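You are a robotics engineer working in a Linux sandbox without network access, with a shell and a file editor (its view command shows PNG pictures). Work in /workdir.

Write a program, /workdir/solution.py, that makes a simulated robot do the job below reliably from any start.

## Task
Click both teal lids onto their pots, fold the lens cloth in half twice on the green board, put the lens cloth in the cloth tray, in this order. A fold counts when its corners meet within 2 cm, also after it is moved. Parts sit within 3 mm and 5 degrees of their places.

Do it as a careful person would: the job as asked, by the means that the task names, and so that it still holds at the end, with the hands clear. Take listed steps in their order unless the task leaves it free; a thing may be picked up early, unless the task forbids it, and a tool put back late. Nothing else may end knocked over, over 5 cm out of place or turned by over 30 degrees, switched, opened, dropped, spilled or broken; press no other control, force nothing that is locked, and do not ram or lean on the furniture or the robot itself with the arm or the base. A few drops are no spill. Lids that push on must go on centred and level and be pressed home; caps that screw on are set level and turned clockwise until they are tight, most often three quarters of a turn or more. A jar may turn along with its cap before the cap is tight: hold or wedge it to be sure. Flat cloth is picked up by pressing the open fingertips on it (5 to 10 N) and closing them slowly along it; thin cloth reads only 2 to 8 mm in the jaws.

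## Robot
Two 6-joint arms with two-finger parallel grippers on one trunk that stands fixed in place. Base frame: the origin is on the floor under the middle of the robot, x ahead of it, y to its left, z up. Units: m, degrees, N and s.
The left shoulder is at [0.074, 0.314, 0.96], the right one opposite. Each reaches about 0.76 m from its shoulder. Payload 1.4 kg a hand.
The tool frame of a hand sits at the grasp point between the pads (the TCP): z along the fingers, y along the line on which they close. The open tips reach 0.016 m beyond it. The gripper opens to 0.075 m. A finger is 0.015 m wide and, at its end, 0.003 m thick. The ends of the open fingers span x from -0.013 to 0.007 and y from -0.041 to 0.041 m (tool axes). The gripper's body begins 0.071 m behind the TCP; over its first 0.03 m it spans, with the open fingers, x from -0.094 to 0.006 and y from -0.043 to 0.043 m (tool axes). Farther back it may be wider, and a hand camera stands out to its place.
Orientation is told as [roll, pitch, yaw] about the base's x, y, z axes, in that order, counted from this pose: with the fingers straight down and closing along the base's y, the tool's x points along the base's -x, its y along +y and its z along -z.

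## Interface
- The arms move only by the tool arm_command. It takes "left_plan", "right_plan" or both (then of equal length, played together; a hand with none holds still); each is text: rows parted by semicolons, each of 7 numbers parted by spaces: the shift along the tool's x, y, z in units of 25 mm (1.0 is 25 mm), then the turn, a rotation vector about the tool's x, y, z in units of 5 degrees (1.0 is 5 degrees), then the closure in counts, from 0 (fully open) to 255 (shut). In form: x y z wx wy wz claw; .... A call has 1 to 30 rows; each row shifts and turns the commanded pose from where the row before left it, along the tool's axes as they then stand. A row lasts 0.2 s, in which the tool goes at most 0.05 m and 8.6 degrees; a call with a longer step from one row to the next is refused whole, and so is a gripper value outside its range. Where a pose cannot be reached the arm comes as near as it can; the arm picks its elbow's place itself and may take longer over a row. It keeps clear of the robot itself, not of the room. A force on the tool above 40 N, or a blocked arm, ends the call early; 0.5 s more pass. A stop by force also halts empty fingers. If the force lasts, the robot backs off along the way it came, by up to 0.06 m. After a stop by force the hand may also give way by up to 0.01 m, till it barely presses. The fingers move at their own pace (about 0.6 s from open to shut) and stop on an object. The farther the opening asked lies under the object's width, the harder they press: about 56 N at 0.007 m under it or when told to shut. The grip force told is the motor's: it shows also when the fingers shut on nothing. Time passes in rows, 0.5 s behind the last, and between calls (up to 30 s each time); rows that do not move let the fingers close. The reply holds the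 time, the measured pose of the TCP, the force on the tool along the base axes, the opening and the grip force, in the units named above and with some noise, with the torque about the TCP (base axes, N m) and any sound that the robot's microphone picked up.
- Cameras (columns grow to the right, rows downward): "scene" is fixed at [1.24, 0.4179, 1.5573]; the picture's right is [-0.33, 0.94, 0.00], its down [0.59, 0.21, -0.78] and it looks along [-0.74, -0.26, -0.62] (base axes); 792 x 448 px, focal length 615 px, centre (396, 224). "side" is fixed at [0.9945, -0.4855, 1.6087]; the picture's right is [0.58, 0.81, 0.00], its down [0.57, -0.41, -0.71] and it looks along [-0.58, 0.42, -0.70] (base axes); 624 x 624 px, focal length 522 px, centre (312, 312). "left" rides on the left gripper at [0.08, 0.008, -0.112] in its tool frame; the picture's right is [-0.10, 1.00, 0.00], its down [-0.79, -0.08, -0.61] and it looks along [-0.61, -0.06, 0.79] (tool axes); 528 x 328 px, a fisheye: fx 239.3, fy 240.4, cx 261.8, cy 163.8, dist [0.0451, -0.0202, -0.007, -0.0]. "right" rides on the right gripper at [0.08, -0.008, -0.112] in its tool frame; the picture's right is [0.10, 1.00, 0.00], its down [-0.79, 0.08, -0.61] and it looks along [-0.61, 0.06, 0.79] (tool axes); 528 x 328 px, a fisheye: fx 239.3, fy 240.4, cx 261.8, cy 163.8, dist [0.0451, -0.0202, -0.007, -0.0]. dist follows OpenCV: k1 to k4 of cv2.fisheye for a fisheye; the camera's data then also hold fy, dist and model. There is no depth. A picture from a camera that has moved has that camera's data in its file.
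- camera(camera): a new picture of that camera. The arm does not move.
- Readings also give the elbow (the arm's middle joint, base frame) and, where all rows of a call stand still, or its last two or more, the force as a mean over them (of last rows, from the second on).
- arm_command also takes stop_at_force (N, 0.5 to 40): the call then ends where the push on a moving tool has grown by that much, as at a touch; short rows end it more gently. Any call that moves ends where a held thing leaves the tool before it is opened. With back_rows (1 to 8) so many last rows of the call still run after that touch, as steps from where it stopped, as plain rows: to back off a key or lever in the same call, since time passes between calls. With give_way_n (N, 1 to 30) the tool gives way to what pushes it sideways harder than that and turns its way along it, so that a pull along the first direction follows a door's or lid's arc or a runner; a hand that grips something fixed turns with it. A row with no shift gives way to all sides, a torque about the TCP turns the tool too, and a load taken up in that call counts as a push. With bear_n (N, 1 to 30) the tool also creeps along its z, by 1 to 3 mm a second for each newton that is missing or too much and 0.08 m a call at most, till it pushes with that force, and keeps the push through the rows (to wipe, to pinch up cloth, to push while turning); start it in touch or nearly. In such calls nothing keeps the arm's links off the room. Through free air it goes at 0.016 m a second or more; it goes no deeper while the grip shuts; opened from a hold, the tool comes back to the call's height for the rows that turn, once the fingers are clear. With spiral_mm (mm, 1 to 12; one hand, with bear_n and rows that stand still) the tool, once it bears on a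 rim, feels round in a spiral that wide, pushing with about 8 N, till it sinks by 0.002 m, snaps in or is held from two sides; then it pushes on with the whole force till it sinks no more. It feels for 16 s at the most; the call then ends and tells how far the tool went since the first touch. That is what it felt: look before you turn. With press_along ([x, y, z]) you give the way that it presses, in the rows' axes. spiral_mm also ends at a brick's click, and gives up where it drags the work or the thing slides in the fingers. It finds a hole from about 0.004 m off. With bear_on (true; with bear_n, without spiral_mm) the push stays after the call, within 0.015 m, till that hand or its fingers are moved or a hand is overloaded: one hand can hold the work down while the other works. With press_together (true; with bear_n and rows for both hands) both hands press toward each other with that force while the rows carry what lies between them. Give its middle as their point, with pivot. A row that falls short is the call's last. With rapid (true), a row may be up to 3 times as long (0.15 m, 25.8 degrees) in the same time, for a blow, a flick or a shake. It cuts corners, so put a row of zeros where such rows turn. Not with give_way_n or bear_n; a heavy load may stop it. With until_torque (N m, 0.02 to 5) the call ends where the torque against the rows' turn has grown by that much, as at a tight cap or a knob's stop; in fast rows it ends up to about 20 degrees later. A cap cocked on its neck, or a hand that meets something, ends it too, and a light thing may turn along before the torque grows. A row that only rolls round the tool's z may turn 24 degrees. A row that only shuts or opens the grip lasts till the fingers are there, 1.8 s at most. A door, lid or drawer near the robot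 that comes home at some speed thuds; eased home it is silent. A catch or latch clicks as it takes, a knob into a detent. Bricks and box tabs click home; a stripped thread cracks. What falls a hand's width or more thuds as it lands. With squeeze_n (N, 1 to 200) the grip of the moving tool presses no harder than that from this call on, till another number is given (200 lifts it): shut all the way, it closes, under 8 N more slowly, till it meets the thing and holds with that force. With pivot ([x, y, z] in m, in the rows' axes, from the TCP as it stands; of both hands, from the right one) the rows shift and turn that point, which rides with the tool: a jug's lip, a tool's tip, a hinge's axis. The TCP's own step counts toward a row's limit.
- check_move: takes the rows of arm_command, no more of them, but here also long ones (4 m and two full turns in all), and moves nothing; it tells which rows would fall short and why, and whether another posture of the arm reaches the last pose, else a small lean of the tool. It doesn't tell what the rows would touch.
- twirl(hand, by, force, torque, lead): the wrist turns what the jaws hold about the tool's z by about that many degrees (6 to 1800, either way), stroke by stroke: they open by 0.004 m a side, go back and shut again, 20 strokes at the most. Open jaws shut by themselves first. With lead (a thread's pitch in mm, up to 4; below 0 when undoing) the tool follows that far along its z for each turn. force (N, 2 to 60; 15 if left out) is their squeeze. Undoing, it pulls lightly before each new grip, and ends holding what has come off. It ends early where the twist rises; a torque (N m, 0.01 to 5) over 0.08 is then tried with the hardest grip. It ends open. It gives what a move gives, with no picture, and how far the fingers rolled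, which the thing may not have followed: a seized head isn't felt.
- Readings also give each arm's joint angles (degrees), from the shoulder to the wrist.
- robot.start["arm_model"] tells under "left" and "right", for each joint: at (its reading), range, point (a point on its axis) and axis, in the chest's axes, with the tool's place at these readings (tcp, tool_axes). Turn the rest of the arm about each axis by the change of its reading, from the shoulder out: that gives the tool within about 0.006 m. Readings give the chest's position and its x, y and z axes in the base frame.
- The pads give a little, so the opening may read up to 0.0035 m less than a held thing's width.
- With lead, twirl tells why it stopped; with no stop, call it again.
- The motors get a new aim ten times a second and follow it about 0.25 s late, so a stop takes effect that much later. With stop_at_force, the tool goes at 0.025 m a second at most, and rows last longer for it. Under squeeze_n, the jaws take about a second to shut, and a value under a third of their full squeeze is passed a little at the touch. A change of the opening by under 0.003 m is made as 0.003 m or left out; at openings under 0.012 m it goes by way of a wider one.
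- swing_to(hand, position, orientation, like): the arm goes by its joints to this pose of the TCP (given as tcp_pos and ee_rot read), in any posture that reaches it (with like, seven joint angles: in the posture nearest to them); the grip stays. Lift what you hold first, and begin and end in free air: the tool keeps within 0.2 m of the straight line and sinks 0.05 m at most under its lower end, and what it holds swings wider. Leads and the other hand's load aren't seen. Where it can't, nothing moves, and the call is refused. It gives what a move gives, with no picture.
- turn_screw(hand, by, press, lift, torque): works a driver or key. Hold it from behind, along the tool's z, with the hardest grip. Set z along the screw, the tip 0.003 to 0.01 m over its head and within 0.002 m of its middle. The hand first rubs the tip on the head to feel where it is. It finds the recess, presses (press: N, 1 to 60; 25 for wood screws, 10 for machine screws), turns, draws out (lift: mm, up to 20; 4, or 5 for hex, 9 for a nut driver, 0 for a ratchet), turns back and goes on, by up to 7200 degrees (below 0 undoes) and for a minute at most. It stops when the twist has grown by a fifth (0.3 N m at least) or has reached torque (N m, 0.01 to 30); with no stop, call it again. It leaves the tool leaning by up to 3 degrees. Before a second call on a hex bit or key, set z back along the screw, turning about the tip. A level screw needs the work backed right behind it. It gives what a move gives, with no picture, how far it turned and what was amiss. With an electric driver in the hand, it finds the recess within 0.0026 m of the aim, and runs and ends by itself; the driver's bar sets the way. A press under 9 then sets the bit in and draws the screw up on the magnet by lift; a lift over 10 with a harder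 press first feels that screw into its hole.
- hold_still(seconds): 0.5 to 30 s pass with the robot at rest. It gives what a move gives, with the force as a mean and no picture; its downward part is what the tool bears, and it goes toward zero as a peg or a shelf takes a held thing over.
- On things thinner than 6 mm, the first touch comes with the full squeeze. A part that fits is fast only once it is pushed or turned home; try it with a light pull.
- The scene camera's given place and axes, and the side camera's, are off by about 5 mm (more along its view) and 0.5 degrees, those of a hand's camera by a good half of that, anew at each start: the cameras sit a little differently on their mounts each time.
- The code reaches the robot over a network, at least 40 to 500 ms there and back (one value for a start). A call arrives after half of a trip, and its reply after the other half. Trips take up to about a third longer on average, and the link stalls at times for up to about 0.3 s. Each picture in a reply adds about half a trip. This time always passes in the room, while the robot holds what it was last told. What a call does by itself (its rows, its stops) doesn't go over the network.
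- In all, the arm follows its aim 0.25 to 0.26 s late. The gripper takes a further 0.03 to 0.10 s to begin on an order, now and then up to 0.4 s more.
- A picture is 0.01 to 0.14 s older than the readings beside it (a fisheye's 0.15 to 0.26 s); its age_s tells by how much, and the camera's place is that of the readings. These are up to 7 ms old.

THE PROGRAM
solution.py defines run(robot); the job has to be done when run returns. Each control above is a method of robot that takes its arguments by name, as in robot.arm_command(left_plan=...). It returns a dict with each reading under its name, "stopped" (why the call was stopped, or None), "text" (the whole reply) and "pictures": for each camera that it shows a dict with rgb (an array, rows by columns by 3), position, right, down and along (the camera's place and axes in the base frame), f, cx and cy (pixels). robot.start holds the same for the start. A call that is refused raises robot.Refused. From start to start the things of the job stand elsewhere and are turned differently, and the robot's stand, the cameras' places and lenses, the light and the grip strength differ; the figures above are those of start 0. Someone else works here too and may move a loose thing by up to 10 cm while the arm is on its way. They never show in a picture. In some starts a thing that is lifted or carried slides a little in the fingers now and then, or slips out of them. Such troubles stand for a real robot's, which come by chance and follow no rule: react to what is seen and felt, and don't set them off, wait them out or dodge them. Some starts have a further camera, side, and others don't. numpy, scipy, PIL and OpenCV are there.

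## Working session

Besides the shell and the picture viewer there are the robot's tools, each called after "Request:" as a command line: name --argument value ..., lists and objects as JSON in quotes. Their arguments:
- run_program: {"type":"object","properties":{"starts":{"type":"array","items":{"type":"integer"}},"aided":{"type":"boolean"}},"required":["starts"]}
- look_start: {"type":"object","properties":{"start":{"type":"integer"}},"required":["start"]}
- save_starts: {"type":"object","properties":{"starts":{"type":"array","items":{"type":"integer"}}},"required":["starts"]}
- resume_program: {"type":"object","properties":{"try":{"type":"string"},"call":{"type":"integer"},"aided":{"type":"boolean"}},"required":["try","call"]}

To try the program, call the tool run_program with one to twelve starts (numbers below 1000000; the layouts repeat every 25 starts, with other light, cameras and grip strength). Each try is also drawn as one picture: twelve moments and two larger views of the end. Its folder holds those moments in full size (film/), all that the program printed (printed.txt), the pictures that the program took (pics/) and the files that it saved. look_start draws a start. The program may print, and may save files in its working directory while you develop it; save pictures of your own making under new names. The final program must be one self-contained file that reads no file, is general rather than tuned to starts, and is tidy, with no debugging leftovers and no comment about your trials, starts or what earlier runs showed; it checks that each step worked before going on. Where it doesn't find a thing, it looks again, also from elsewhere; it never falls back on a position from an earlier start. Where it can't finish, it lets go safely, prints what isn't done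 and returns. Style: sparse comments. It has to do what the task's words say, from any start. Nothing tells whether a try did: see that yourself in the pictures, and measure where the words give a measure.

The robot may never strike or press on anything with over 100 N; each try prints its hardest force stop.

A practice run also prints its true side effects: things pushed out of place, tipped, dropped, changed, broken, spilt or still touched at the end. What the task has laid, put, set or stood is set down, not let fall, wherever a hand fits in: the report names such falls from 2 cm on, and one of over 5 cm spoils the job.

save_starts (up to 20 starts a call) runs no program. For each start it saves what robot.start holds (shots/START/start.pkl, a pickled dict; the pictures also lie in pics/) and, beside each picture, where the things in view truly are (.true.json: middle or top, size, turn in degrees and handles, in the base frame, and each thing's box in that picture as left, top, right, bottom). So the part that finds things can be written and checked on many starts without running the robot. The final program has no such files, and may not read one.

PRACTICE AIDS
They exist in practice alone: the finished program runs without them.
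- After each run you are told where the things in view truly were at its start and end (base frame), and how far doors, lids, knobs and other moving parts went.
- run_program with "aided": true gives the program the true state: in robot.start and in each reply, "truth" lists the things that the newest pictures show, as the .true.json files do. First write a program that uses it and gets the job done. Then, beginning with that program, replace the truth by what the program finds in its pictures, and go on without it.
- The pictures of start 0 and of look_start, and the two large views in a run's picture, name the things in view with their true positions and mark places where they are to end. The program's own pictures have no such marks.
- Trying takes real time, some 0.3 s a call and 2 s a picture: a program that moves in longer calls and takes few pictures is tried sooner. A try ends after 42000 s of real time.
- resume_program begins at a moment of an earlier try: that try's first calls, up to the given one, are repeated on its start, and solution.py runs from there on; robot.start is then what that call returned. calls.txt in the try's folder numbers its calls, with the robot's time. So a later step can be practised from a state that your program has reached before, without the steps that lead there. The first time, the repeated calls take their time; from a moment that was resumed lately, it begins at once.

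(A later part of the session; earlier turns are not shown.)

```bash
cd /workdir/dev; cat src/f_cloth.py
```

```text
# ---------------------------------------------------------------- handling the cloth

class Slip(Trouble):
    """The cloth is not held or does not lie as meant; another try may do better."""


def leaning(hand, p, yaw, tilt=0.0):
    """Pose with the fingertips at p and about that yaw and tilt, leaning outward no more than reach asks."""
    out = heading(hand, p)
    R = aim(np.clip(wrap(yaw - out), -100, 100), tilt)
    poses = [with_tip_at(p, rot_z(out) @ rot_y(-lean) @ R) for lean in np.r_[0:100:2.5, 0:-40:-2.5]]
    return max(poses, key=lambda pose: min(leeway(hand, *pose), 4))


def touching(p, R):
    """Pose in which the lowest edge of the fingers' ends lies at p."""
    return p - R @ (TIP + vec(min(0.01, -R[2, 0] * 0.07), 0, 0)), R


def least_tilt(hand, xy, yaw, least=0.0):
    for tilt in np.arange(least, 41, 2.5):
        if all(leeway(hand, *touching(at(xy, z), aim(yaw, tilt))) > 1 for z in (TABLE_Z, BOARD_Z + 0.03)):
            return tilt
    return np.inf


def level_grip(hand, xy, ridges, turn=0.0):
    """Place, yaw and tilt for level jaws that pinch up a ridge along one of these bearings and can then turn."""
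    out = heading(hand, xy)
    yaws = np.add.outer(ridges, np.arange(-180, 180, 7.5))
    costs = (2 * np.abs(wrap(yaws - np.c_[ridges], 180)) + np.maximum(np.abs(wrap(yaws + turn - out)) - 90, 0)
             + np.abs(wrap(yaws - out)) / 20 + 5 * np.c_[:len(ridges)])
    for yaw in yaws.ravel()[np.argsort(costs.ravel())]:
        if least_tilt(hand, xy, yaw) < 45:
            return xy, wrap(yaw), least_tilt(hand, xy, yaw)
    raise Slip("the cloth is out of reach")


class Handling:
    """Pinches, carries and lays the cloth. A hand's pull is the bearing along which the cloth leaves it."""

    def __init__(self, arms, board, pots=()):
        self.arms, self.board, self.pots = arms, board, pots
        self.attempt, self.chance = 0, np.random.default_rng(0)
        self.held = {}  # For each hand that holds, its yaw less its pull.
        self.shape = None

    def see(self, hand=None, near=None):
        """The outline in the scene camera's picture, and in one that a free hand takes from above."""
        arms = self.arms
        maps = [cloth_map(arms.look("scene"), self.board)]
        if hand:
            arms.swing({hand: overhead(arms, hand, at(Shape(maps).middle if near is None else near, BOARD_Z), 0.3)})
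            maps.append(cloth_map(arms.look(hand), self.board))
        self.shape = Shape(maps)
        return self.shape

    def see_again(self, hand):
        return Shape([cloth_map(self.arms.look(hand), self.board)], self.shape)

    def spot(self, x, y, height):
        return at(self.board.place((x, y)), BOARD_Z + height)

    def holds(self, hand):
        return self.arms.width(hand) > 0.0005

    def check(self, stopped=None):
        if stopped or not all(self.holds(hand) for hand in self.held):
            raise Slip(stopped or "the cloth is not in the fingers")

    def toe(self, hand):
        p, R = self.arms.pose(hand)
        return p + R @ (TIP + vec(0.01, 0, 0))

    def shut(self, hands, force):
        """Press the open fingertips on the cloth and close them slowly."""
        arms = self.arms
        for rows in (5, 1, 1):
            arms.press({hand: -force * UP for hand in hands}, pace=2)
            if not arms.grip({hand: 0.0 for hand in hands}, rows, squeeze_n=200):
                break
            arms.opening.update({hand: arms.width(hand) for hand in hands})
        arms.relax(*hands)

    def footing(self, shape, xy, yaw, width, margin):
        """The nearest place where both open fingertips come down on cloth and on one level, if there is one."""
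        steps = np.mgrid[-8:9, -8:9].reshape(2, -1).T * 0.004
        for step in steps[np.argsort(norm(steps))]:
            toes = xy + step + np.outer((-1, 1), toward(yaw + 90)) * (width / 2 - 0.003)
            beyond = self.board.beyond(toes)
            if shape.depth(toes).min() > margin and (beyond.max() < -0.005 or beyond.min() > 0.008):
                return xy + step
        return None

    def pinch(self, grips, marks, pulls, width=0.04):
        """grips hold for each hand the place, yaw and tilt of its jaws, and marks the corner that the place goes by."""
        arms, places = self.arms, {}

        def above(rise):
            return {hand: touching(at(places[hand], self.board.height(places[hand]) + rise), aim(yaw, tilt))
                    for hand, (_, yaw, tilt) in grips.items()}

        for force, margin in ((7, 0.002), (10, 0.006), (13, 0.012)):
            self.check(arms.swing({hand: (*leaning(hand, at(xy, BOARD_Z + 0.08), yaw, tilt), width)
                                   for hand, (xy, yaw, tilt) in grips.items()}))
            for hand, (xy, yaw, _) in grips.items():
                shape = self.see_again(hand)
                shift = min((tip.place - marks[hand] for tip in shape.tips()), key=norm, default=np.ones(2))
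                places[hand] = self.footing(shape, xy + shift * (norm(shift) < 0.03), yaw, width, margin)
                if places[hand] is None:
                    raise Slip("the cloth is not where it was")
            self.check(arms.move({hand: [pose] for hand, pose in above(0.018).items()}, step=0.03, rest=1))
            arms.settle(above(0.015), 0.0015, 2)
            arms.move({hand: [pose] for hand, pose in above(0.003).items()}, step=0.008)
            self.shut(grips, force)
            offs = {h: mm(arms.pose(h)[0] - above(0)[h][0]) for h in grips}  # DEBUG
            arms.move({hand: [pose] for hand, pose in above(0.025).items()}, step=0.012, rest=1)
            for h in grips: log(self, 'pinch', h[0], 'yaw', round(grips[h][1]), 'tilt', grips[h][2], 'shift', mm(places[h] - grips[h][0]), 'off', offs[h], 'w', arms.width(h))  # DEBUG
            self.held.update({hand: yaw - pulls[hand] for hand, (_, yaw, _) in grips.items() if self.holds(hand)})
            grips = {hand: grip for hand, grip in grips.items() if hand not in self.held}
            if not grips:
                return
        raise Slip("the cloth would not be pinched up")

    def pull(self, hand):
        return bearing(self.arms.aimed(hand)[1][:, 1]) - 90 - self.held[hand]

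    def pose(self, hand, p, pull):
        return leaning(hand, p, pull + self.held[hand])

    def carry(self, paths, step=0.03, rest=0):
        """paths hold for each hand a list of the fingertips' places and pulls."""
        self.check(self.arms.move({hand: [self.pose(hand, *point) for point in path] for hand, path in paths.items()},
                                  step=step, rest=rest))

    def let_go(self, *hands, back=(0, 0), width=0.03):
        """Open, draw the fingers back and up out of the cloth, and park."""
        arms = self.arms
        arms.grip({hand: width for hand in hands}, 3)
        arms.move({hand: [(*self.pose(hand, arms.tip(hand) + at(back, rise), self.pull(hand)), opening)
                          for rise, opening in ((0.015, width), (0.04, 0.045), (0.08, 0.045))]
                   for hand in hands}, step=0.025)
        for hand in hands:
            del self.held[hand]
        arms.park(*hands)

    def set_down(self):
        """Lower whatever is still held onto the bench, and clear the hands."""
        arms = self.arms
        self.held = {hand: 0.0 for hand in HANDS if arms.opening[hand] == 0 and self.holds(hand)}
        for hand in HANDS:
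            if hand not in self.held:
                p, R = arms.aimed(hand)
                arms.go(hand, (p, R, 0.03), (at(p, max(p[2], 0.87)), R))
                arms.park(hand)
        if len(self.held) == 1:
            hand, = self.held
            if arms.tip(hand)[2] > BOARD_Z + 0.06:
                arms.go(hand, *(self.pose(hand, p, self.pull(hand)) for p in (
                    at(arms.tip(hand), 1.15), self.spot(-0.04, 0.1, 0.36), self.spot(-0.08, -0.08, 0.03))), step=0.03)
        if self.held:
            arms.move({hand: [self.pose(hand, at(arms.tip(hand), BOARD_Z + 0.012), self.pull(hand))]
                       for hand in self.held}, step=0.02)
            self.let_go(*self.held)

    def lay(self, length, end, span, aside=0.0):
        """Lift the cloth taut between hands that far apart, and trail it toward the robot till they are at that depth."""
        left, right = self.arms.tip("left"), self.arms.tip("right")
        middle, way, yaw = (left + right) / 2, bearing(left - right), self.board.yaw + 90
        height = length + 0.03
        far = min(end + 1.3 * height, 0.17)

        def taut(path):
            return {hand: [(p + sense * at(toward(line), 0) * span / 2, line + 90 + 90 * sense) for p, line in path]
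                    for hand, sense in (("left", 1), ("right", -1))}

        self.carry(taut([(middle + 0.25 * length * UP, way), (middle + 0.75 * length * UP, way + 0.3 * wrap(yaw - way)),
                         (self.spot((far + end) / 2, aside, height + 0.01), yaw), (self.spot(far, aside, height), yaw)]), rest=3)
        note(self, 'hung', 'span', mm(span), mm(self.span()), np.round(self.arms.force('left') - self.arms.force('right')))  # DEBUG
        self.carry(taut([(self.spot(far + (end - far) * t, aside, height + (0.01 - height) * t), yaw)
                         for t in (0.25, 0.5, 0.75, 1)]), rest=1)

    def span(self):
        return norm(self.arms.tip("left") - self.arms.tip("right"))

    def drape(self, hand, yaw, end, end_yaw, clear):
        """Hang the folded cloth from one hand and trail it to the left, rolling the hand down after it."""
        arms, here, way = self.arms, self.toe(hand), at(toward(end_yaw + 90), 0)
        length, run = 0.185, 0.25

        def rolled(p, roll):
            return with_tip_at(p, rot_exp(-np.radians(roll) * at(toward(end_yaw), 0)) @ aim(end_yaw, 15))

        roll = max(range(32, -1, -4), key=lambda roll: min(leeway(hand, *rolled(end + 0.01 * UP, roll)), 4))
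        start = end - run * way + length * UP
        self.check(arms.go(hand, *(leaning(hand, at(here, BOARD_Z + z), yaw, 15) for z in (0.04, 0.11, clear)),
                           *(leaning(hand, p, end_yaw, 15) for p in (at(start, BOARD_Z + clear), start)),
                           step=0.03, rest=3))
        note(self, 'hang')  # DEBUG
        path = [rolled(start + (end - start) * t, roll * t) for t in (0.25, 0.5, 0.75, 1)]
        self.check(arms.go(hand, *path, step=0.03, rest=1))
        note(self, 'laid', 'roll', roll)  # DEBUG
        arms.grip({hand: 0.012}, 3)
        del self.held[hand]
        back = -path[-1][1][:, 2]
        arms.go(hand, rolled(end + 0.02 * back, roll), (*rolled(end + 0.04 * back, roll), 0.03), step=0.01)
        arms.go(hand, (*rolled(end + 0.04 * back + 0.06 * UP, roll / 2), 0.045), step=0.02)
        arms.park(hand)


class Cloth(Handling):
    """Spreads the cloth, folds it twice and lays it in the tray; what goes wrong is begun anew."""

    CREASE_X = 0.375

    def run(self, tries=12):
        for self.attempt in range(tries):
            try:
                self.spread()
                self.halve()
                self.quarter()
                self.put_away()
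                if self.arms.robot.t < LIMIT: continue  # DEBUG
                return
            except Slip as slip:
                note(self, 'SLIP', slip)  # DEBUG
                self.set_down()
                if self.arms.robot.t > LIMIT: return  # DEBUG
        raise Trouble("the cloth would not fold neatly")

    # ------------------------------------------------------------ spreading

    def pinch_corner(self, hand, tip, sides, pull, later):
        """A ridge along one of its edges leaves a corner smooth."""
        grip = level_grip(hand, tip.place + 0.033 * tip.inward, [bearing(tip.inward) + 45 * s for s in sides], later - pull)
        self.pinch({hand: grip}, {hand: tip.place}, {hand: pull})

    def trail(self):
        """Hang the cloth from the right hand and draw it over the board, till a square corner trails within reach."""
        arms, depth, way, length = self.arms, -0.065, self.board.yaw + 90, 0.43
        first = np.clip(0.14 - 0.5 * self.board.centre[1], 0.14, 0.23)
        for turn in (0, -45, -90, 25):
            here, yaw = arms.tip("right"), self.pull("right") + self.held["right"]
            start = self.spot(depth, first, length + 0.06)
            self.check(arms.go("right", *(leaning("right", at(here + (start - here) * t, z), yaw)
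                                          for t, z in ((0, 0.88), (0.15, 1.05), (0.4, start[2]))), step=0.03))
            yaw = np.clip(wrap(way + self.held["right"] + turn), -45, 70)
            self.check(arms.swing({"right": leaning("right", start, yaw)}, rest=3))
            path = [self.spot(depth, first - y * (length + 0.05), 0.02 + z * length)
                    for y, z in ((0, 1), (0.15, 0.88), (0.4, 0.7), (0.6, 0.48), (0.8, 0.25), (1, 0))]
            self.check(arms.go("right", *(leaning("right", p, yaw) for p in path), step=0.03, rest=1))
            tip = self.see("left", self.board.place((depth, first - 0.15))).farthest(way)
            note(self, 'trail', tipinfo(self, tip, 'right'))  # DEBUG
            x, length_out = self.board.local(tip.place)[0], norm(tip.place - arms.tip("right")[:2])
            reached = x > -0.15 and least_tilt("left", tip.place + 0.033 * tip.inward, bearing(tip.inward) + 45) < 34
            if reached and length_out > 0.32 and 62 < tip.angle < 112 and min(tip.runs) > 0.03:
                self.held["right"] = yaw - way
                return tip
            arms.park("left")
            if length_out < 0.27:
                break
            depth = np.clip(depth - 0.5 * (x + 0.07), -0.13, 0.0)
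        raise Slip("no corner came out")

    def first_tip(self, hand):
        """A square corner near the robot, if there is one; a new try may begin elsewhere."""
        def cost(tip):
            place = tip.place + 0.033 * tip.inward
            return (norm(tip.place) + max(abs(tip.angle - 90) - 15, 0) / 100 + self.chance.uniform(0, 0.2) * bool(self.attempt)
                    + 10 * max(-0.16 - self.board.local(place)[0], 0) * bool(self.attempt)
                    + 10 * max(norm(place - BASE[hand][:2]) - 0.58, 0) + sum(norm(place - pot) < 0.08 for pot in self.pots))

        return min(self.see(hand).tips() + [self.shape.farthest(180)], key=cost)

    def fetch(self):
        """Bring the cloth back from the left side of the bench."""
        tip = self.first_tip("left")
        note(self, 'fetch', tipinfo(self, tip))  # DEBUG
        self.pinch_corner("left", tip, [-1, 1], bearing(tip.inward), bearing(tip.inward))
        self.set_down()

    def far_corners(self, least):
        corners = [self.shape.farthest(self.board.yaw + sense * 45) for sense in (1, -1)]
        square = all(abs(tip.angle - 90) < 20 for tip in corners) and self.shape.area > least * SIDE ** 2
        note(self, 'flat', 'area', round(self.shape.area / SIDE ** 2, 2), 'across', mm(norm(corners[0].place - corners[1].place)), *[tipinfo(self, t) for t in corners])  # DEBUG
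        return corners if square and abs(norm(corners[0].place - corners[1].place) - SIDE) < 0.016 else None

    def spread(self):
        """Each hanging brings out a further corner, till the hands hold two that are neighbours."""
        arms = self.arms
        if self.board.local(self.see().middle)[1] > 0.15:
            self.fetch()
        tip = self.first_tip("right")
        note(self, 'first', tipinfo(self, tip))  # DEBUG
        self.pinch_corner("right", tip, [-1, 1], bearing(tip.inward), 90)
        tip = self.trail()
        self.pinch_corner("left", tip, [1], bearing(tip.inward), -90)
        aside = np.clip(-0.09 - self.board.centre[1], -0.07, -0.01)
        self.lay(0.21, -0.16, np.clip(0.37, self.span() + 0.01, self.span() + 0.06), aside)
        self.let_go("right")
        tip = self.see().farthest(self.board.yaw)
        note(self, 'triangle', tipinfo(self, tip, 'left'))  # DEBUG
        self.pinch_corner("right", tip, [-1, 1], bearing(tip.inward) - 45, 90)
        self.held["left"] -= 45
        for _ in range(2):
            self.lay(0.29, -0.18, np.clip(0.285, self.span() + 0.005, self.span() + 0.035))
            self.see()
            if self.far_corners(0.6):
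                break
        self.let_go(*HANDS)

    # ------------------------------------------------------------ folding

    def halve(self):
        """Hang the flat cloth from the middles of its sides and lay it down doubled."""
        shape, corners, middles = self.see(), self.far_corners(0.72), {}
        if not corners:
            raise Slip("the cloth did not spread flat")
        corners = dict(zip(HANDS, corners))
        for (hand, tip), sense in zip(corners.items(), (1, -1)):
            rim = [shape.along(tip.index, sense * length) for length in np.arange(0.1, 0.3, TOP.cell)]
            middles[hand] = min(rim, key=lambda p: abs(norm(p - tip.place) - SIDE / 2))
        line = middles["left"] - middles["right"]
        way = bearing(line)
        self.pinch({hand: level_grip(hand, middles[hand] - sense * 0.023 * unit(line), [way], self.board.yaw + 90 - way)
                    for hand, sense in zip(HANDS, (1, -1))}, {hand: tip.place for hand, tip in corners.items()},
                   {"left": way + 180, "right": way}, 0.045)
        self.lay(0.14, np.clip(self.CREASE_X - self.board.centre[0], -0.135, -0.02), self.span() + 0.008)
        self.let_go(*HANDS, back=-0.04 * toward(self.board.yaw), width=0.018)

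    def edge_gap(self, hand, out):
        """How far beyond the toe of the touching fingers the cloth ends, along that bearing."""
        view, ahead, beside = self.arms.look(hand), np.arange(-0.02, 0.035, 0.00025), np.arange(-0.012, 0.013, 0.004)
        points = self.toe(hand) + beside[:, None, None] * at(toward(out + 90), 0) + ahead[:, None] * at(toward(out), 0)
        green = view.sample(hues(view.smooth(0.6))[0], view.pixel(points))
        level = (np.median(green[:, :12]) + np.median(green[:, -12:])) / 2
        return np.median(ahead[np.cumsum(green - level, 1).argmin(1)])

    def land(self, hand, p, R):
        arms = self.arms
        arms.go(hand, touching(p + 0.008 * UP, R), step=0.012)
        arms.settle({hand: touching(p + 0.007 * UP, R)}, 0.0008)
        arms.go(hand, touching(p, R), step=0.005)
        arms.press({hand: -3 * UP})

    def pinch_crease(self, hand, box):
        """Right at the crease the fingers catch both layers; anywhere else they take the upper one alone."""
        arms, R, out = self.arms, aim(box.yaw, 10), at(toward(box.yaw), 0)
        spot = at(box.place((0.005 - box.half[0], 0)), BOARD_Z + 0.005)
        for inset, force in ((0.003, 8), (0.002, 11), (0.005, 11), (0.001, 13)):
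            arms.go(hand, (*touching(spot + 0.025 * UP, R), 0.045))
            for _ in range(3):
                self.land(hand, spot, R)
                off = self.edge_gap(hand, box.yaw + 180) - inset
                log(self, 'crease gap', round(1000 * (off + inset), 1), mm(self.toe(hand) - spot))  # DEBUG
                if abs(off) < 0.0015:
                    break
                spot = spot + out * ((self.toe(hand) - spot) @ out - off)
                arms.relax(hand)
                arms.go(hand, touching(self.toe(hand) + 0.012 * UP, R), step=0.01)
            self.shut([hand], force)
            log(self, 'crease w', arms.width(hand))  # DEBUG
            if self.holds(hand):
                return self.toe(hand)
            arms.go(hand, touching(self.toe(hand) + 0.02 * UP, R), step=0.01)
        raise Slip("the crease would not be pinched up")

    def quarter(self):
        """Raise a ridge of both layers across the doubled cloth, hang it from that, and lay it down."""
        arms = self.arms
        box = Box(self.see().rim, self.board.yaw)
        note(self, 'half', boxinfo(self, box))  # DEBUG
        hand = "left" if least_tilt("left", box.place((0.02, 0)), box.yaw, 10) <= 20 else "right"
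        arms.swing({hand: (*leaning(hand, at(box.place((-0.07, 0)), BOARD_Z + 0.09), box.yaw, 10), 0.045)})
        box = Box(self.see_again(hand).rim, self.board.yaw)
        log(self, hand, boxinfo(self, box))  # DEBUG
        if np.abs(2 * box.half - (SIDE / 2, SIDE)).max() > 0.018 or box.ragged > 0.012:
            raise Slip("the first fold is uneven")
        self.raise_ridge(hand, box, at(self.pinch_crease(hand, box), BOARD_Z))
        self.held[hand] = 0.0
        if arms.width(hand) < 0.0023:
            raise Slip("only one layer was caught")
        x = max(-0.05, 0.4 - self.board.centre[0])
        y = next((y for y in np.arange(0.04, 0.15, 0.02)
                  if least_tilt("left", self.board.place((x - 0.02, y - 0.012)), self.board.yaw) <= 17.5), 0.15)
        self.drape(hand, box.yaw, self.spot(x, y, 0.012), self.board.yaw, 0.21)

    def raise_ridge(self, hand, box, crease):
        arms, R = self.arms, aim(box.yaw, 10)
        arms.go(hand, touching(crease + 0.085 * UP, R), step=0.015, rest=1)
        arms.go(hand, touching(crease + 0.008 * UP, R), step=0.015)
        arms.grip({hand: 0.014}, 2)
        arms.go(hand, touching(crease + 0.07 * UP, R), step=0.02, rest=1)
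        note(self, 'primed')  # DEBUG
        ridge = crease + 0.098 * at(toward(box.yaw), 0)
        R = aim(box.yaw, min(least_tilt(hand, ridge, box.yaw, 10), 30))
        arms.go(hand, (*touching(ridge + 0.07 * UP, R), 0.04), touching(ridge + 0.04 * UP, R), rest=1)
        arms.settle({hand: touching(ridge + 0.035 * UP, R)}, 0.001, 2)
        for height, opening in ((0.021, 0.015), (0.011, 0.0)):
            arms.go(hand, touching(ridge + height * UP, R), step=0.006, rest=1)
            arms.grip({hand: opening}, 3, squeeze_n=200)
        note(self, 'straddle', mm(self.toe(hand) - ridge), arms.width(hand), cams=[hand])  # DEBUG

    # ------------------------------------------------------------ putting away

    def scoop(self, box):
        """The outer finger sweeps the folded edge, with all its layers, against the inner one, which stays."""
        arms, hand, out, still = self.arms, "left", at(toward(box.yaw + 90), 0), np.zeros(3)
        middle, width = at(box.place((0, box.half[1] - 0.014)), BOARD_Z), 0.047
        R = aim(box.yaw, min(least_tilt(hand, middle, box.yaw, 10), 40))
        arms.go(hand, (*touching(middle + 0.025 * UP, R), width), rest=1)
        arms.settle({hand: touching(middle + 0.02 * UP, R)}, 0.0015, 2)
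        arms.go(hand, touching(middle + 0.003 * UP, R), step=0.008)
        arms.press({hand: -10 * UP}, pace=2)
        inner = arms.tip(hand) @ out - arms.width(hand) / 2
        lag = 0.005
        for opening in (0.036, 0.025, 0.014, 0.0):
            shift = arms.asked[hand][1].T @ out * (-(arms.opening[hand] - opening) / 2 - lag)
            if arms.send({hand: [(shift, still, arms.opening[hand]), (still, still, opening)]}, squeeze_n=200):
                arms.press({hand: -10 * UP}, pace=2)
            lag = 0.8 * np.clip(arms.tip(hand) @ out - arms.width(hand) / 2 - inner, -0.005, 0.005)
        arms.grip({hand: 0.0})
        arms.relax(hand)
        self.held[hand] = 0.0
        note(self, 'scoop', mm(self.toe(hand) - middle), cams=[hand])  # DEBUG

    def put_away(self):
        arms, hand = self.arms, "left"
        tray = search(arms, hand, LEFT_PLACES[::-1], find_tray, "the cloth tray")
        box = Box(self.see(hand).rim, self.board.yaw)
        note(self, 'quarter', boxinfo(self, box))  # DEBUG
        closeups(self, box)  # DEBUG
        arms.swing({hand: (*leaning(hand, at(box.place((0, 0.065)), BOARD_Z + 0.08), box.yaw, 10), 0.047)})
        box = Box(self.see_again(hand).rim, self.board.yaw)
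        log(self, boxinfo(self, box))  # DEBUG
        if np.abs(2 * box.half - SIDE / 2).max() > 0.03 or box.ragged > 0.016:
            raise Slip("the second fold is uneven")
        self.scoop(box)
        self.check()
        self.drape(hand, box.yaw, at(tray.place((0.01, 0.045)), tray.floor + 0.014), tray.yaw, 0.26)
        box = Box(self.see(hand).rim, tray.yaw)
        note(self, 'tray', boxinfo(self, box), 'in tray', mm(tray.local(box.centre)))  # DEBUG
        closeups(self, box)  # DEBUG
        arms.park(hand)
```

```bash
cd /workdir/dev; cat src/d_see.py src/dbg.py src/g_t1.py src/g_var.py; cat b st.py
```

```text
# ---------------------------------------------------------------- seeing the cloth

SIDE = 0.32
TOP = Plan((0.2, -0.76), (0.86, 0.76), 0.002)


def cloth_map(view, board):
    """Cells of TOP that a picture shows as cloth, and those that it shows as bare board or wood."""
    beyond = board.beyond(TOP.xy)
    image, seen = TOP.draw(view, view.smooth(0.6), board.height(TOP.xy) + 0.002)
    r, g, b = image.transpose(2, 0, 1)
    tint = np.dstack([r - (g + b) / 2, 0.866 * (g - b)]) / (image.max(-1) + 8)[..., None]
    hue, strength = np.degrees(np.arctan2(tint[..., 1], tint[..., 0])), norm(tint)
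    glare = r > 244
    warm = seen & (hue > 20) & (hue < 66) & (strength > 0.2)

    def usual(cells, otherwise):
        return np.median(tint[cells], 0) if cells.sum() > 200 else otherwise

    def off(colour, palest, deepest):
        share = np.clip(tint @ colour / (colour @ colour), palest, deepest)
        return norm(tint - share[..., None] * colour)

    def blueness(t):
        return (1 - t[..., 0] - t[..., 1] / 1.732) / (1.01 - t[..., 0] + t[..., 1] / 1.732)

    wood = usual(warm & (beyond > 0.01) & (strength < np.quantile(strength[warm], 0.97)) & (
        np.abs(board.local(TOP.xy)[..., 0]) < 0.3), 0.38 * toward(36))
    yellow = usual(opened(warm & (hue > bearing(wood) + 4) & (strength > norm(wood) + 0.1), 2),
                   0.58 * toward(bearing(wood) + 11))
    from_cloth, from_wood = off(yellow, 0.55, 1.4), off(wood, 0.1, 1.7)
    on_board = (hue > 20) & (hue < 72) & (strength > 0.17)
    on_wood = (from_cloth < 0.09) & np.where(glare, blueness(tint) < blueness(0.6 * yellow + 0.4 * wood), from_cloth < from_wood)
    cloth = seen & np.where(beyond < -0.005, on_board, on_wood)
    cloth &= r > 0.4 * np.quantile(r[warm], 0.8)
    green = (hue > 80) & (strength > 0.1) & (beyond < 0.005) & (g > 40)
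    return cloth, seen & ~cloth & (green | (from_wood < 0.06) & (r > 60) & (strength > 0.12) & (beyond > -0.005))


class Shape:
    """The cloth's outline from above; what any picture shows as bare is left out, and what none shows is as before."""

    def __init__(self, maps, before=None):
        cloth, bare = (np.any(parts, 0) for parts in zip(*maps))
        if before is not None:
            cloth |= before.mask
        parts = blobs(opened(ndimage.binary_fill_holes(closed(opened(cloth & ~bare, 2), 2)), 2), 0.004 / TOP.cell ** 2)
        if not parts:
            raise Trouble("the cloth could not be found")
        self.mask = parts[0]
        self.area = self.mask.sum() * TOP.cell ** 2
        self.middle = TOP.xy[self.mask].mean(0)
        points = ndimage.gaussian_filter1d(TOP.place(outline(self.mask)), 1.2, axis=0, mode="wrap")[::-1]
        run = np.r_[0, np.cumsum(norm(np.diff(points, axis=0)))]
        self.rim = np.c_[tuple(np.interp(np.arange(0, run[-1], TOP.cell), run, points[:, k]) for k in (0, 1))]

    def depth(self, xy):
        """How far within the outline these places lie."""
        contour = self.rim.astype(np.float32)
        return np.array([cv2.pointPolygonTest(contour, tuple(map(float, p)), True) for p in np.reshape(xy, (-1, 2))])

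    def along(self, index, length):
        return self.rim[int(round(index + length / TOP.cell)) % len(self.rim)]

    def tips(self):
        ahead, behind = (unit(np.roll(self.rim, k, 0) - self.rim) for k in (-12, 12))
        convex = ahead[:, 0] * behind[:, 1] > ahead[:, 1] * behind[:, 0]
        sharp = np.where(convex, (ahead * behind).sum(1), -1)
        peaks = (sharp == ndimage.maximum_filter1d(sharp, 21, mode="wrap")) & (sharp > -0.7)
        return [Tip(self.rim, i) for i in np.flatnonzero(peaks)]

    def farthest(self, way):
        """The tip that lies farthest along that bearing, or the outline's end where it is blunt."""
        end = Tip(self.rim, np.argmax(self.rim @ toward(way)))
        return max(self.tips() + [end], key=lambda tip: tip.place @ toward(way) - 0.02 * (tip is end))


def fit_line(points):
    """A point of the line through these points, and its direction from the first to the last."""
    middle = points.mean(0)
    way = np.linalg.svd(points - middle, full_matrices=False)[2][0]
    return middle, way * np.sign(way @ (points[-1] - points[0]))


def meeting(a, b):
    return a[0] + a[1] * ((b[0] - a[0]) @ across(b[1])) / (a[1] @ across(b[1]) + 1e-9)


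class Tip:
    """A point of the outline, with the ways its two edges leave it and how far they run straight."""

    def __init__(self, rim, index):
        self.index = index
        sides = [rim[(index + sense * np.arange(len(rim) // 2)) % len(rim)] for sense in (1, -1)]
        lines = [fit_line(side[4:20]) for side in sides]
        self.ways = [line[1] for line in lines]
        self.angle = np.degrees(np.arccos(np.clip(self.ways[0] @ self.ways[1], -1, 1)))
        self.inward = unit(self.ways[0] + self.ways[1])
        self.place = meeting(*lines) if norm(meeting(*lines) - rim[index]) < 0.01 else rim[index]
        self.runs = [TOP.cell * next((k for k in range(8, len(side)) if np.abs(
            (side[3:k] - side[3]) @ across(unit(side[k] - side[3]))).max() > 0.003 + k * TOP.cell / 40), len(side))
            for side in sides]


class Box(Board):
    """The rectangle that fits most of an outline, with its yaw near the given one."""

    def __init__(self, rim, yaw):
        angle = cv2.minAreaRect((rim * 1000).astype(np.float32))[2]
        super().__init__((0, 0), yaw + wrap(angle - yaw, 90))
        low, high = self.local(rim).min(0), self.local(rim).max(0)

        def misses(x):
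            self.centre, self.half, self.yaw = x[:2], x[2:4], 300 * x[4]
            return self.beyond(rim)

        guess = np.r_[self.place((low + high) / 2), (high - low) / 2 - 0.003, self.yaw / 300]
        self.ragged = np.quantile(np.abs(misses(least_squares(misses, guess, loss="soft_l1", f_scale=0.001).x)), 0.9)
        self.rim = self.local(rim)

    def span(self, axis, part):
        """Size along an axis, measured that part of the way out along the other."""
        near = self.rim[np.abs(self.rim[:, 1 - axis] - part * self.half[1 - axis]) < 0.02, axis]
        return np.median(near[near > 0]) - np.median(near[near < 0]) if (near > 0).any() and (near < 0).any() else 0.0

import json as _json, pickle as _pickle, os as _os
LIMIT=520
class Spy:
    """Development only: logs calls, keeps the truth and the pictures."""
    def __init__(s,robot):
        s.r=robot; s.start=robot.start; s.Refused=robot.Refused; s.n=0; s.f=open('log.jsonl','w'); s.g=open('notes.txt','w'); s.truth={}; s.keep(robot.start); s.t=robot.start.get('time',0); s.p=open('pics.pkl','wb')
    def keep(s,r):
        new={}
        for t in r.get('truth') or []:
            if 'centre' in t: new.setdefault(t['name'],[]).append(t)
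        s.truth.update(new)
    def say(s,*a): print(f'[{s.n}] t{round(s.t)}',*a,file=s.g,flush=True)
    def __getattr__(s,name):
        def f(**k):
            r=getattr(s.r,name)(**k); s.n+=1; s.keep(r); s.t=r.get('time',s.t)
            d={a:b for a,b in r.items() if a not in('pictures','text','truth')}; d['n']=s.n; d['call']=name
            d['args']={a:(b if not a.endswith('_plan') else b.count(';')+1) for a,b in k.items()}
            d['truth']=[t for n in('lens cloth','teal lid','lens pad holder','green board','cloth tray') for t in s.truth.get(n,[])]
            s.f.write(_json.dumps(d,default=lambda o:np.asarray(o).tolist())+'\n'); s.f.flush()
            return r
        return f
    def lids(s): return [(mm(l['centre']),l['tilt']) for l in s.truth.get('teal lid',[])]
_look=Arms.look
def _keeping(arms,name):
    v=_look(arms,name); spy=arms.robot; d=dict(v.__dict__); d['rgb']=cv2.imencode('.jpg',v.rgb[...,::-1],[cv2.IMWRITE_JPEG_QUALITY,97,cv2.IMWRITE_JPEG_SAMPLING_FACTOR,cv2.IMWRITE_JPEG_SAMPLING_FACTOR_444])[1]
    _pickle.dump((spy.n,name,d),spy.p); spy.p.flush(); return v
Arms.look=_keeping
def mm(v): return np.round(np.asarray(v)*1000).astype(int).tolist()
def cloth_truth(spy): return (spy.truth.get('lens cloth') or [None])[0]
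def say_hand(arms,h,t=''):
    r=arms.reply; arms.robot.say(t,h,'tip',mm(arms.tip(h)),'F',r.get(h+'_mean force',r[h+'_force']),'w',r[h+'_width'],r['stopped'] or '')
def log(cl,*a): cl.arms.robot.say('  ',*a)
def tipinfo(cl,tip,hand=None):
    c=cloth_truth(cl.arms.robot); s=f'tip{mm(cl.board.local(tip.place))} a{round(tip.angle)} runs{mm(tip.runs)}'
    if c: d=norm(true_corners(cl)[:,:2]-cl.board.local(tip.place)); s+=f' c{d.argmin()}:{mm(d.min())}'
    return s+(f' dist{mm(norm(tip.place-cl.arms.tip(hand)[:2]))}' if hand else '')
def boxinfo(cl,b): return f'box{mm(2*b.half)} at{mm(cl.board.local(b.centre))} yaw{b.yaw-cl.board.yaw:.0f} rag{mm(b.ragged)} wx{mm([b.span(0,k) for k in(.6,-.6)])} wy{mm([b.span(1,k) for k in(.6,-.6)])}'
def true_corners(cl):
    spy=cl.arms.robot; P=np.array(cloth_truth(spy)['own_corners']); t=(spy.truth.get('green board') or [None])[0]; B=Board(t['centre'][:2],cl.board.yaw) if t else cl.board
    return np.c_[B.local(P),P[:,2]-BOARD_Z]
def note(cl,t,*more,cams=('scene',)):
    a=cl.arms; spy=a.robot
    if t in('hung','hang','laid','primed','SLIP','straddle','scoop'):
        for c in cams: a.look(c)
    c=cloth_truth(spy); x=''
    if c:
        P=true_corners(cl); k=np.argsort(P[:,1]); x=f"{mm(P[:,:2])}"
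        if t in('half','primed','straddle'): x=f'pairs {mm(P[k[2]]-P[k[3]])} {mm(P[k[0]]-P[k[1]])} span {mm(P[k[2:],1].mean()-P[k[:2],1].mean())}'
        if t in('quarter','tray','hang','laid','scoop'): Q=P[getattr(cl,'order',[0,1,2,3])]; x=f'GAP {mm(norm(P[:,None]-P[None]).max())} rel {mm((Q-Q.mean(0))[:,:3 if t=="hang" else 2])}'.replace(' ','').replace('GAP','GAP ').replace('rel',' rel')
        x+=f" open {c['lies_open']} top {mm(c['top_z']-BOARD_Z)}"
    spy.say(t,*more,x,*[f'{h[0]}:w{a.width(h)}' for h in cl.held])
def closeups(cl,b):
    a=cl.arms; K=at(b.place(b.half*(1,-1)),BOARD_Z)
    try: a.swing({'left':(*overhead(a,'left',K,.18),.075)}); a.look('left'); log(cl,'closeup')
    except Trouble: pass
def save_cal(arms,board,key):
    _os.makedirs('/workdir/dev/cal',exist_ok=True)
    _pickle.dump(({h:(m.errors,m.mount) for h,m in arms.models.items()},arms.fixed_poses,board.centre,board.yaw),open(f'/workdir/dev/cal/{key}.pkl','wb'))
def run_key(): return _os.path.basename(_os.getcwd()).split('start')[1].split('_')[0]
def load_cal(robot):
    sh=_pickle.load(open(f'/workdir/shots/{run_key()}/start.pkl','rb'))
    keep=robot.start; robot.start=sh; arms=Arms(robot); robot.start=keep
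    if 'left_tcp_pos' not in keep: keep=robot.hold_still(seconds=0.5)
    arms.reply=keep; arms.asked={h:arms.reading(h) for h in HANDS}; arms.opening={h:(0.0 if keep[h+'_finger_force']>3 else min(FULL_WIDTH,arms.width(h))) for h in HANDS}
    m,arms.fixed_poses,c,y=_pickle.load(open(f'/workdir/dev/cal/{run_key()}.pkl','rb'))
    for h in HANDS: arms.models[h].errors,arms.models[h].mount=m[h]
    return arms,Board(c,y)
def begin(robot):
    spy=Spy(robot)
    if _os.path.exists(f'/workdir/dev/cal/{run_key()}.pkl'):
        arms,board=load_cal(spy)
        if spy.start.get('time',1)==0: arms.park(*HANDS)
    else:
        arms=Arms(spy); board=rough_board(arms.look('scene')); arms.park(*HANDS); board,ok=calibrate(arms,board); spy.say('calibrated',ok); save_cal(arms,board,run_key())
    _pickle.dump((board.centre,board.yaw),open('board.pkl','wb'))
    return arms,board

def scoop2(cl,h,edge,out,yaw,inner=.056,gap=.008,force=5,stack=.005,n=5,pics=True):
    a=cl.arms; O=at(toward(out),0); w=min(inner+gap,.075); z=np.zeros(3); I=at(edge,BOARD_Z)-inner*O; mid=I+O*w/2
    R=rot_exp(np.cross(UP,O)*stack/w)@aim(yaw,least_tilt(h,mid,yaw,5))
    a.swing({h:(*touching(mid+.08*UP,R),w)}); a.go(h,touching(mid+.025*UP,R),rest=1); a.settle({h:touching(mid+.02*UP,R)},.001,2); a.go(h,touching(mid+.004*UP,R),step=.006); a.press({h:-force*UP},pace=2)
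    inn=lambda:a.tip(h)@O-a.width(h)/2; i0=inn(); pics and a.look(h); lag=.003; tr=[mm(a.tip(h)-mid)]
    for o in list(np.linspace(w,.013,n+1)[1:])+[0]:
        sh=a.asked[h][1].T@O*(-(a.opening[h]-o)/2-lag)
        st=a.send({h:[(sh,z,a.opening[h]),(z,z,o)]},squeeze_n=200); lag=.8*np.clip(inn()-i0,-.005,.005); tr.append((mm(inn()-i0),mm(a.tip(h)[2]-BOARD_Z),a.width(h),a.reply[h+'_finger_force'],bool(st))); pics and a.look(h)
    a.grip({h:0}); tr.append((a.width(h),a.reply[h+'_finger_force'])); a.relax(h); cl.held[h]=0.; note(cl,'scoop',tr,cams=[h])
def T1(cl):
    h='right'; cl.arms.park(*HANDS)
    for inner in(.058,.03):
        b=Box(cl.see(h).rim,cl.board.yaw); note(cl,'quarter',boxinfo(cl,b))
        scoop2(cl,h,b.place((0,b.half[1])),b.yaw+90,b.yaw,inner)
        cl.drape(h,b.yaw,cl.spot(-.07,.05,.012),cl.board.yaw,.21)
    b=Box(cl.see(h).rim,cl.board.yaw); note(cl,'quarter',boxinfo(cl,b))

class Var(Cloth):
    CREASE_X=.43; pics=True; path=((0,.04),(-.04,.04),(-.08,.04)); stages=((.018,.016),(.008,.012),(.003,0)); grip_x=.098
    def halve(s):
        s.see(); P=true_corners(s); k=np.argsort(P[:,0]); near,far=[sorted(j,key=lambda i:P[i,1]) for j in(k[:2],k[2:])]
        s.order=[far[0],near[0],near[1],far[1]]; super().halve()
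    def raise_ridge(s,hand,box,crease):
        arms=s.arms; out=at(toward(box.yaw),0); R=aim(box.yaw,10); crease=s.toe(hand)
        for x,z in s.path:
            arms.go(hand,touching(crease+x*out+z*UP,R),step=.012,rest=1)
            if s.pics: arms.look(hand); note(s,'primed',x,z)
        crease=crease+x*out
        arms.go(hand,touching(crease+.006*UP,R),step=.012); arms.grip({hand:.014},2); arms.go(hand,touching(crease+.065*UP,R),step=.02,rest=1); note(s,'primed',cams=['scene',hand])
        ridge=crease+s.grip_x*out; R=aim(box.yaw,min(least_tilt(hand,ridge,box.yaw,10),30))
        arms.go(hand,(*touching(ridge+.065*UP,R),.04),touching(ridge+.035*UP,R),rest=1); arms.settle({hand:touching(ridge+.03*UP,R)},.001,2)
        for z,o in s.stages:
            arms.go(hand,touching(ridge+z*UP,R),step=.006,rest=1); s.pics and arms.look(hand); arms.grip({hand:o},3,squeeze_n=200)
        note(s,'straddle',mm(s.toe(hand)-ridge),arms.width(hand),cams=[hand])
def Q(cl,half=True):
    try: half and cl.halve(); cl.quarter(); cl.see(); note(cl,'quarter')
    except Slip as e: note(cl,'SLIP',e)
#!/bin/bash
cd /workdir/dev; ./build.sh a_geo.py b_robot.py c_lids.py d_see.py f_cloth.py dbg.py "$@"
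import sys,glob,re
for a in sys.argv[2:]:
  for f in sorted(glob.glob(f'/workdir/runs/{int(a):03}_start*/notes.txt'),key=lambda f:int(f.split('start')[1].split('/')[0].split('_')[0])):
    s=f.split('start')[1].split('/')[0]; L=open(f).read().splitlines()
    if sys.argv[1]=='-':
        out=[]
        for l in L:
            m=re.match(r'\[(\d+)\] t(\d+) +(\w+)(.*)',l)
            if not m: continue
            n,t,k,r=m.groups()
            if k=='lids': out.append(f'lids@{t}'+('' if len(re.findall(r'79[67]\], 0',r))==2 else '!!'))
            elif k=='calibrated' and 'False' in r: out.append('CAL!!')
            elif k=='SLIP': out.append(f'X[{n}]'+r.split('[[')[0].strip().replace('the cloth ','')[:22]+'|')
            elif k=='pinch': out.append('p' if float(r.split()[-1])>.0005 else 'm')
            elif k in('trail','triangle','flat','fetch'): out.append({'trail':'T','triangle':'^','flat':'F','fetch':'fetch'}[k])
            elif k=='half': p=re.search(r'pairs (\[.*?\]) (\[.*?\])',r); out.append('H%d'%max(sum(x*x for x in eval(q))**.5 for q in p.groups())+f'[{n}]')
            elif k in('quarter','tray'): out.append(k[0].upper()*(1+(k=='tray'))+re.search(r'GAP (\d+)',r)[1]+f'[{n}]'+'|'*(k=='tray'))
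        print(f'{s:>4}',re.sub(r'(?<=[pmT^F]) (?=[pmT^F]\b|[T^] )','',' '.join(out)),'t',L[-1].split()[1] if L else '')
    else:
        for l in L:
            if re.search(sys.argv[1],l): print(f'{int(a)}_{s}',l[:230])
```

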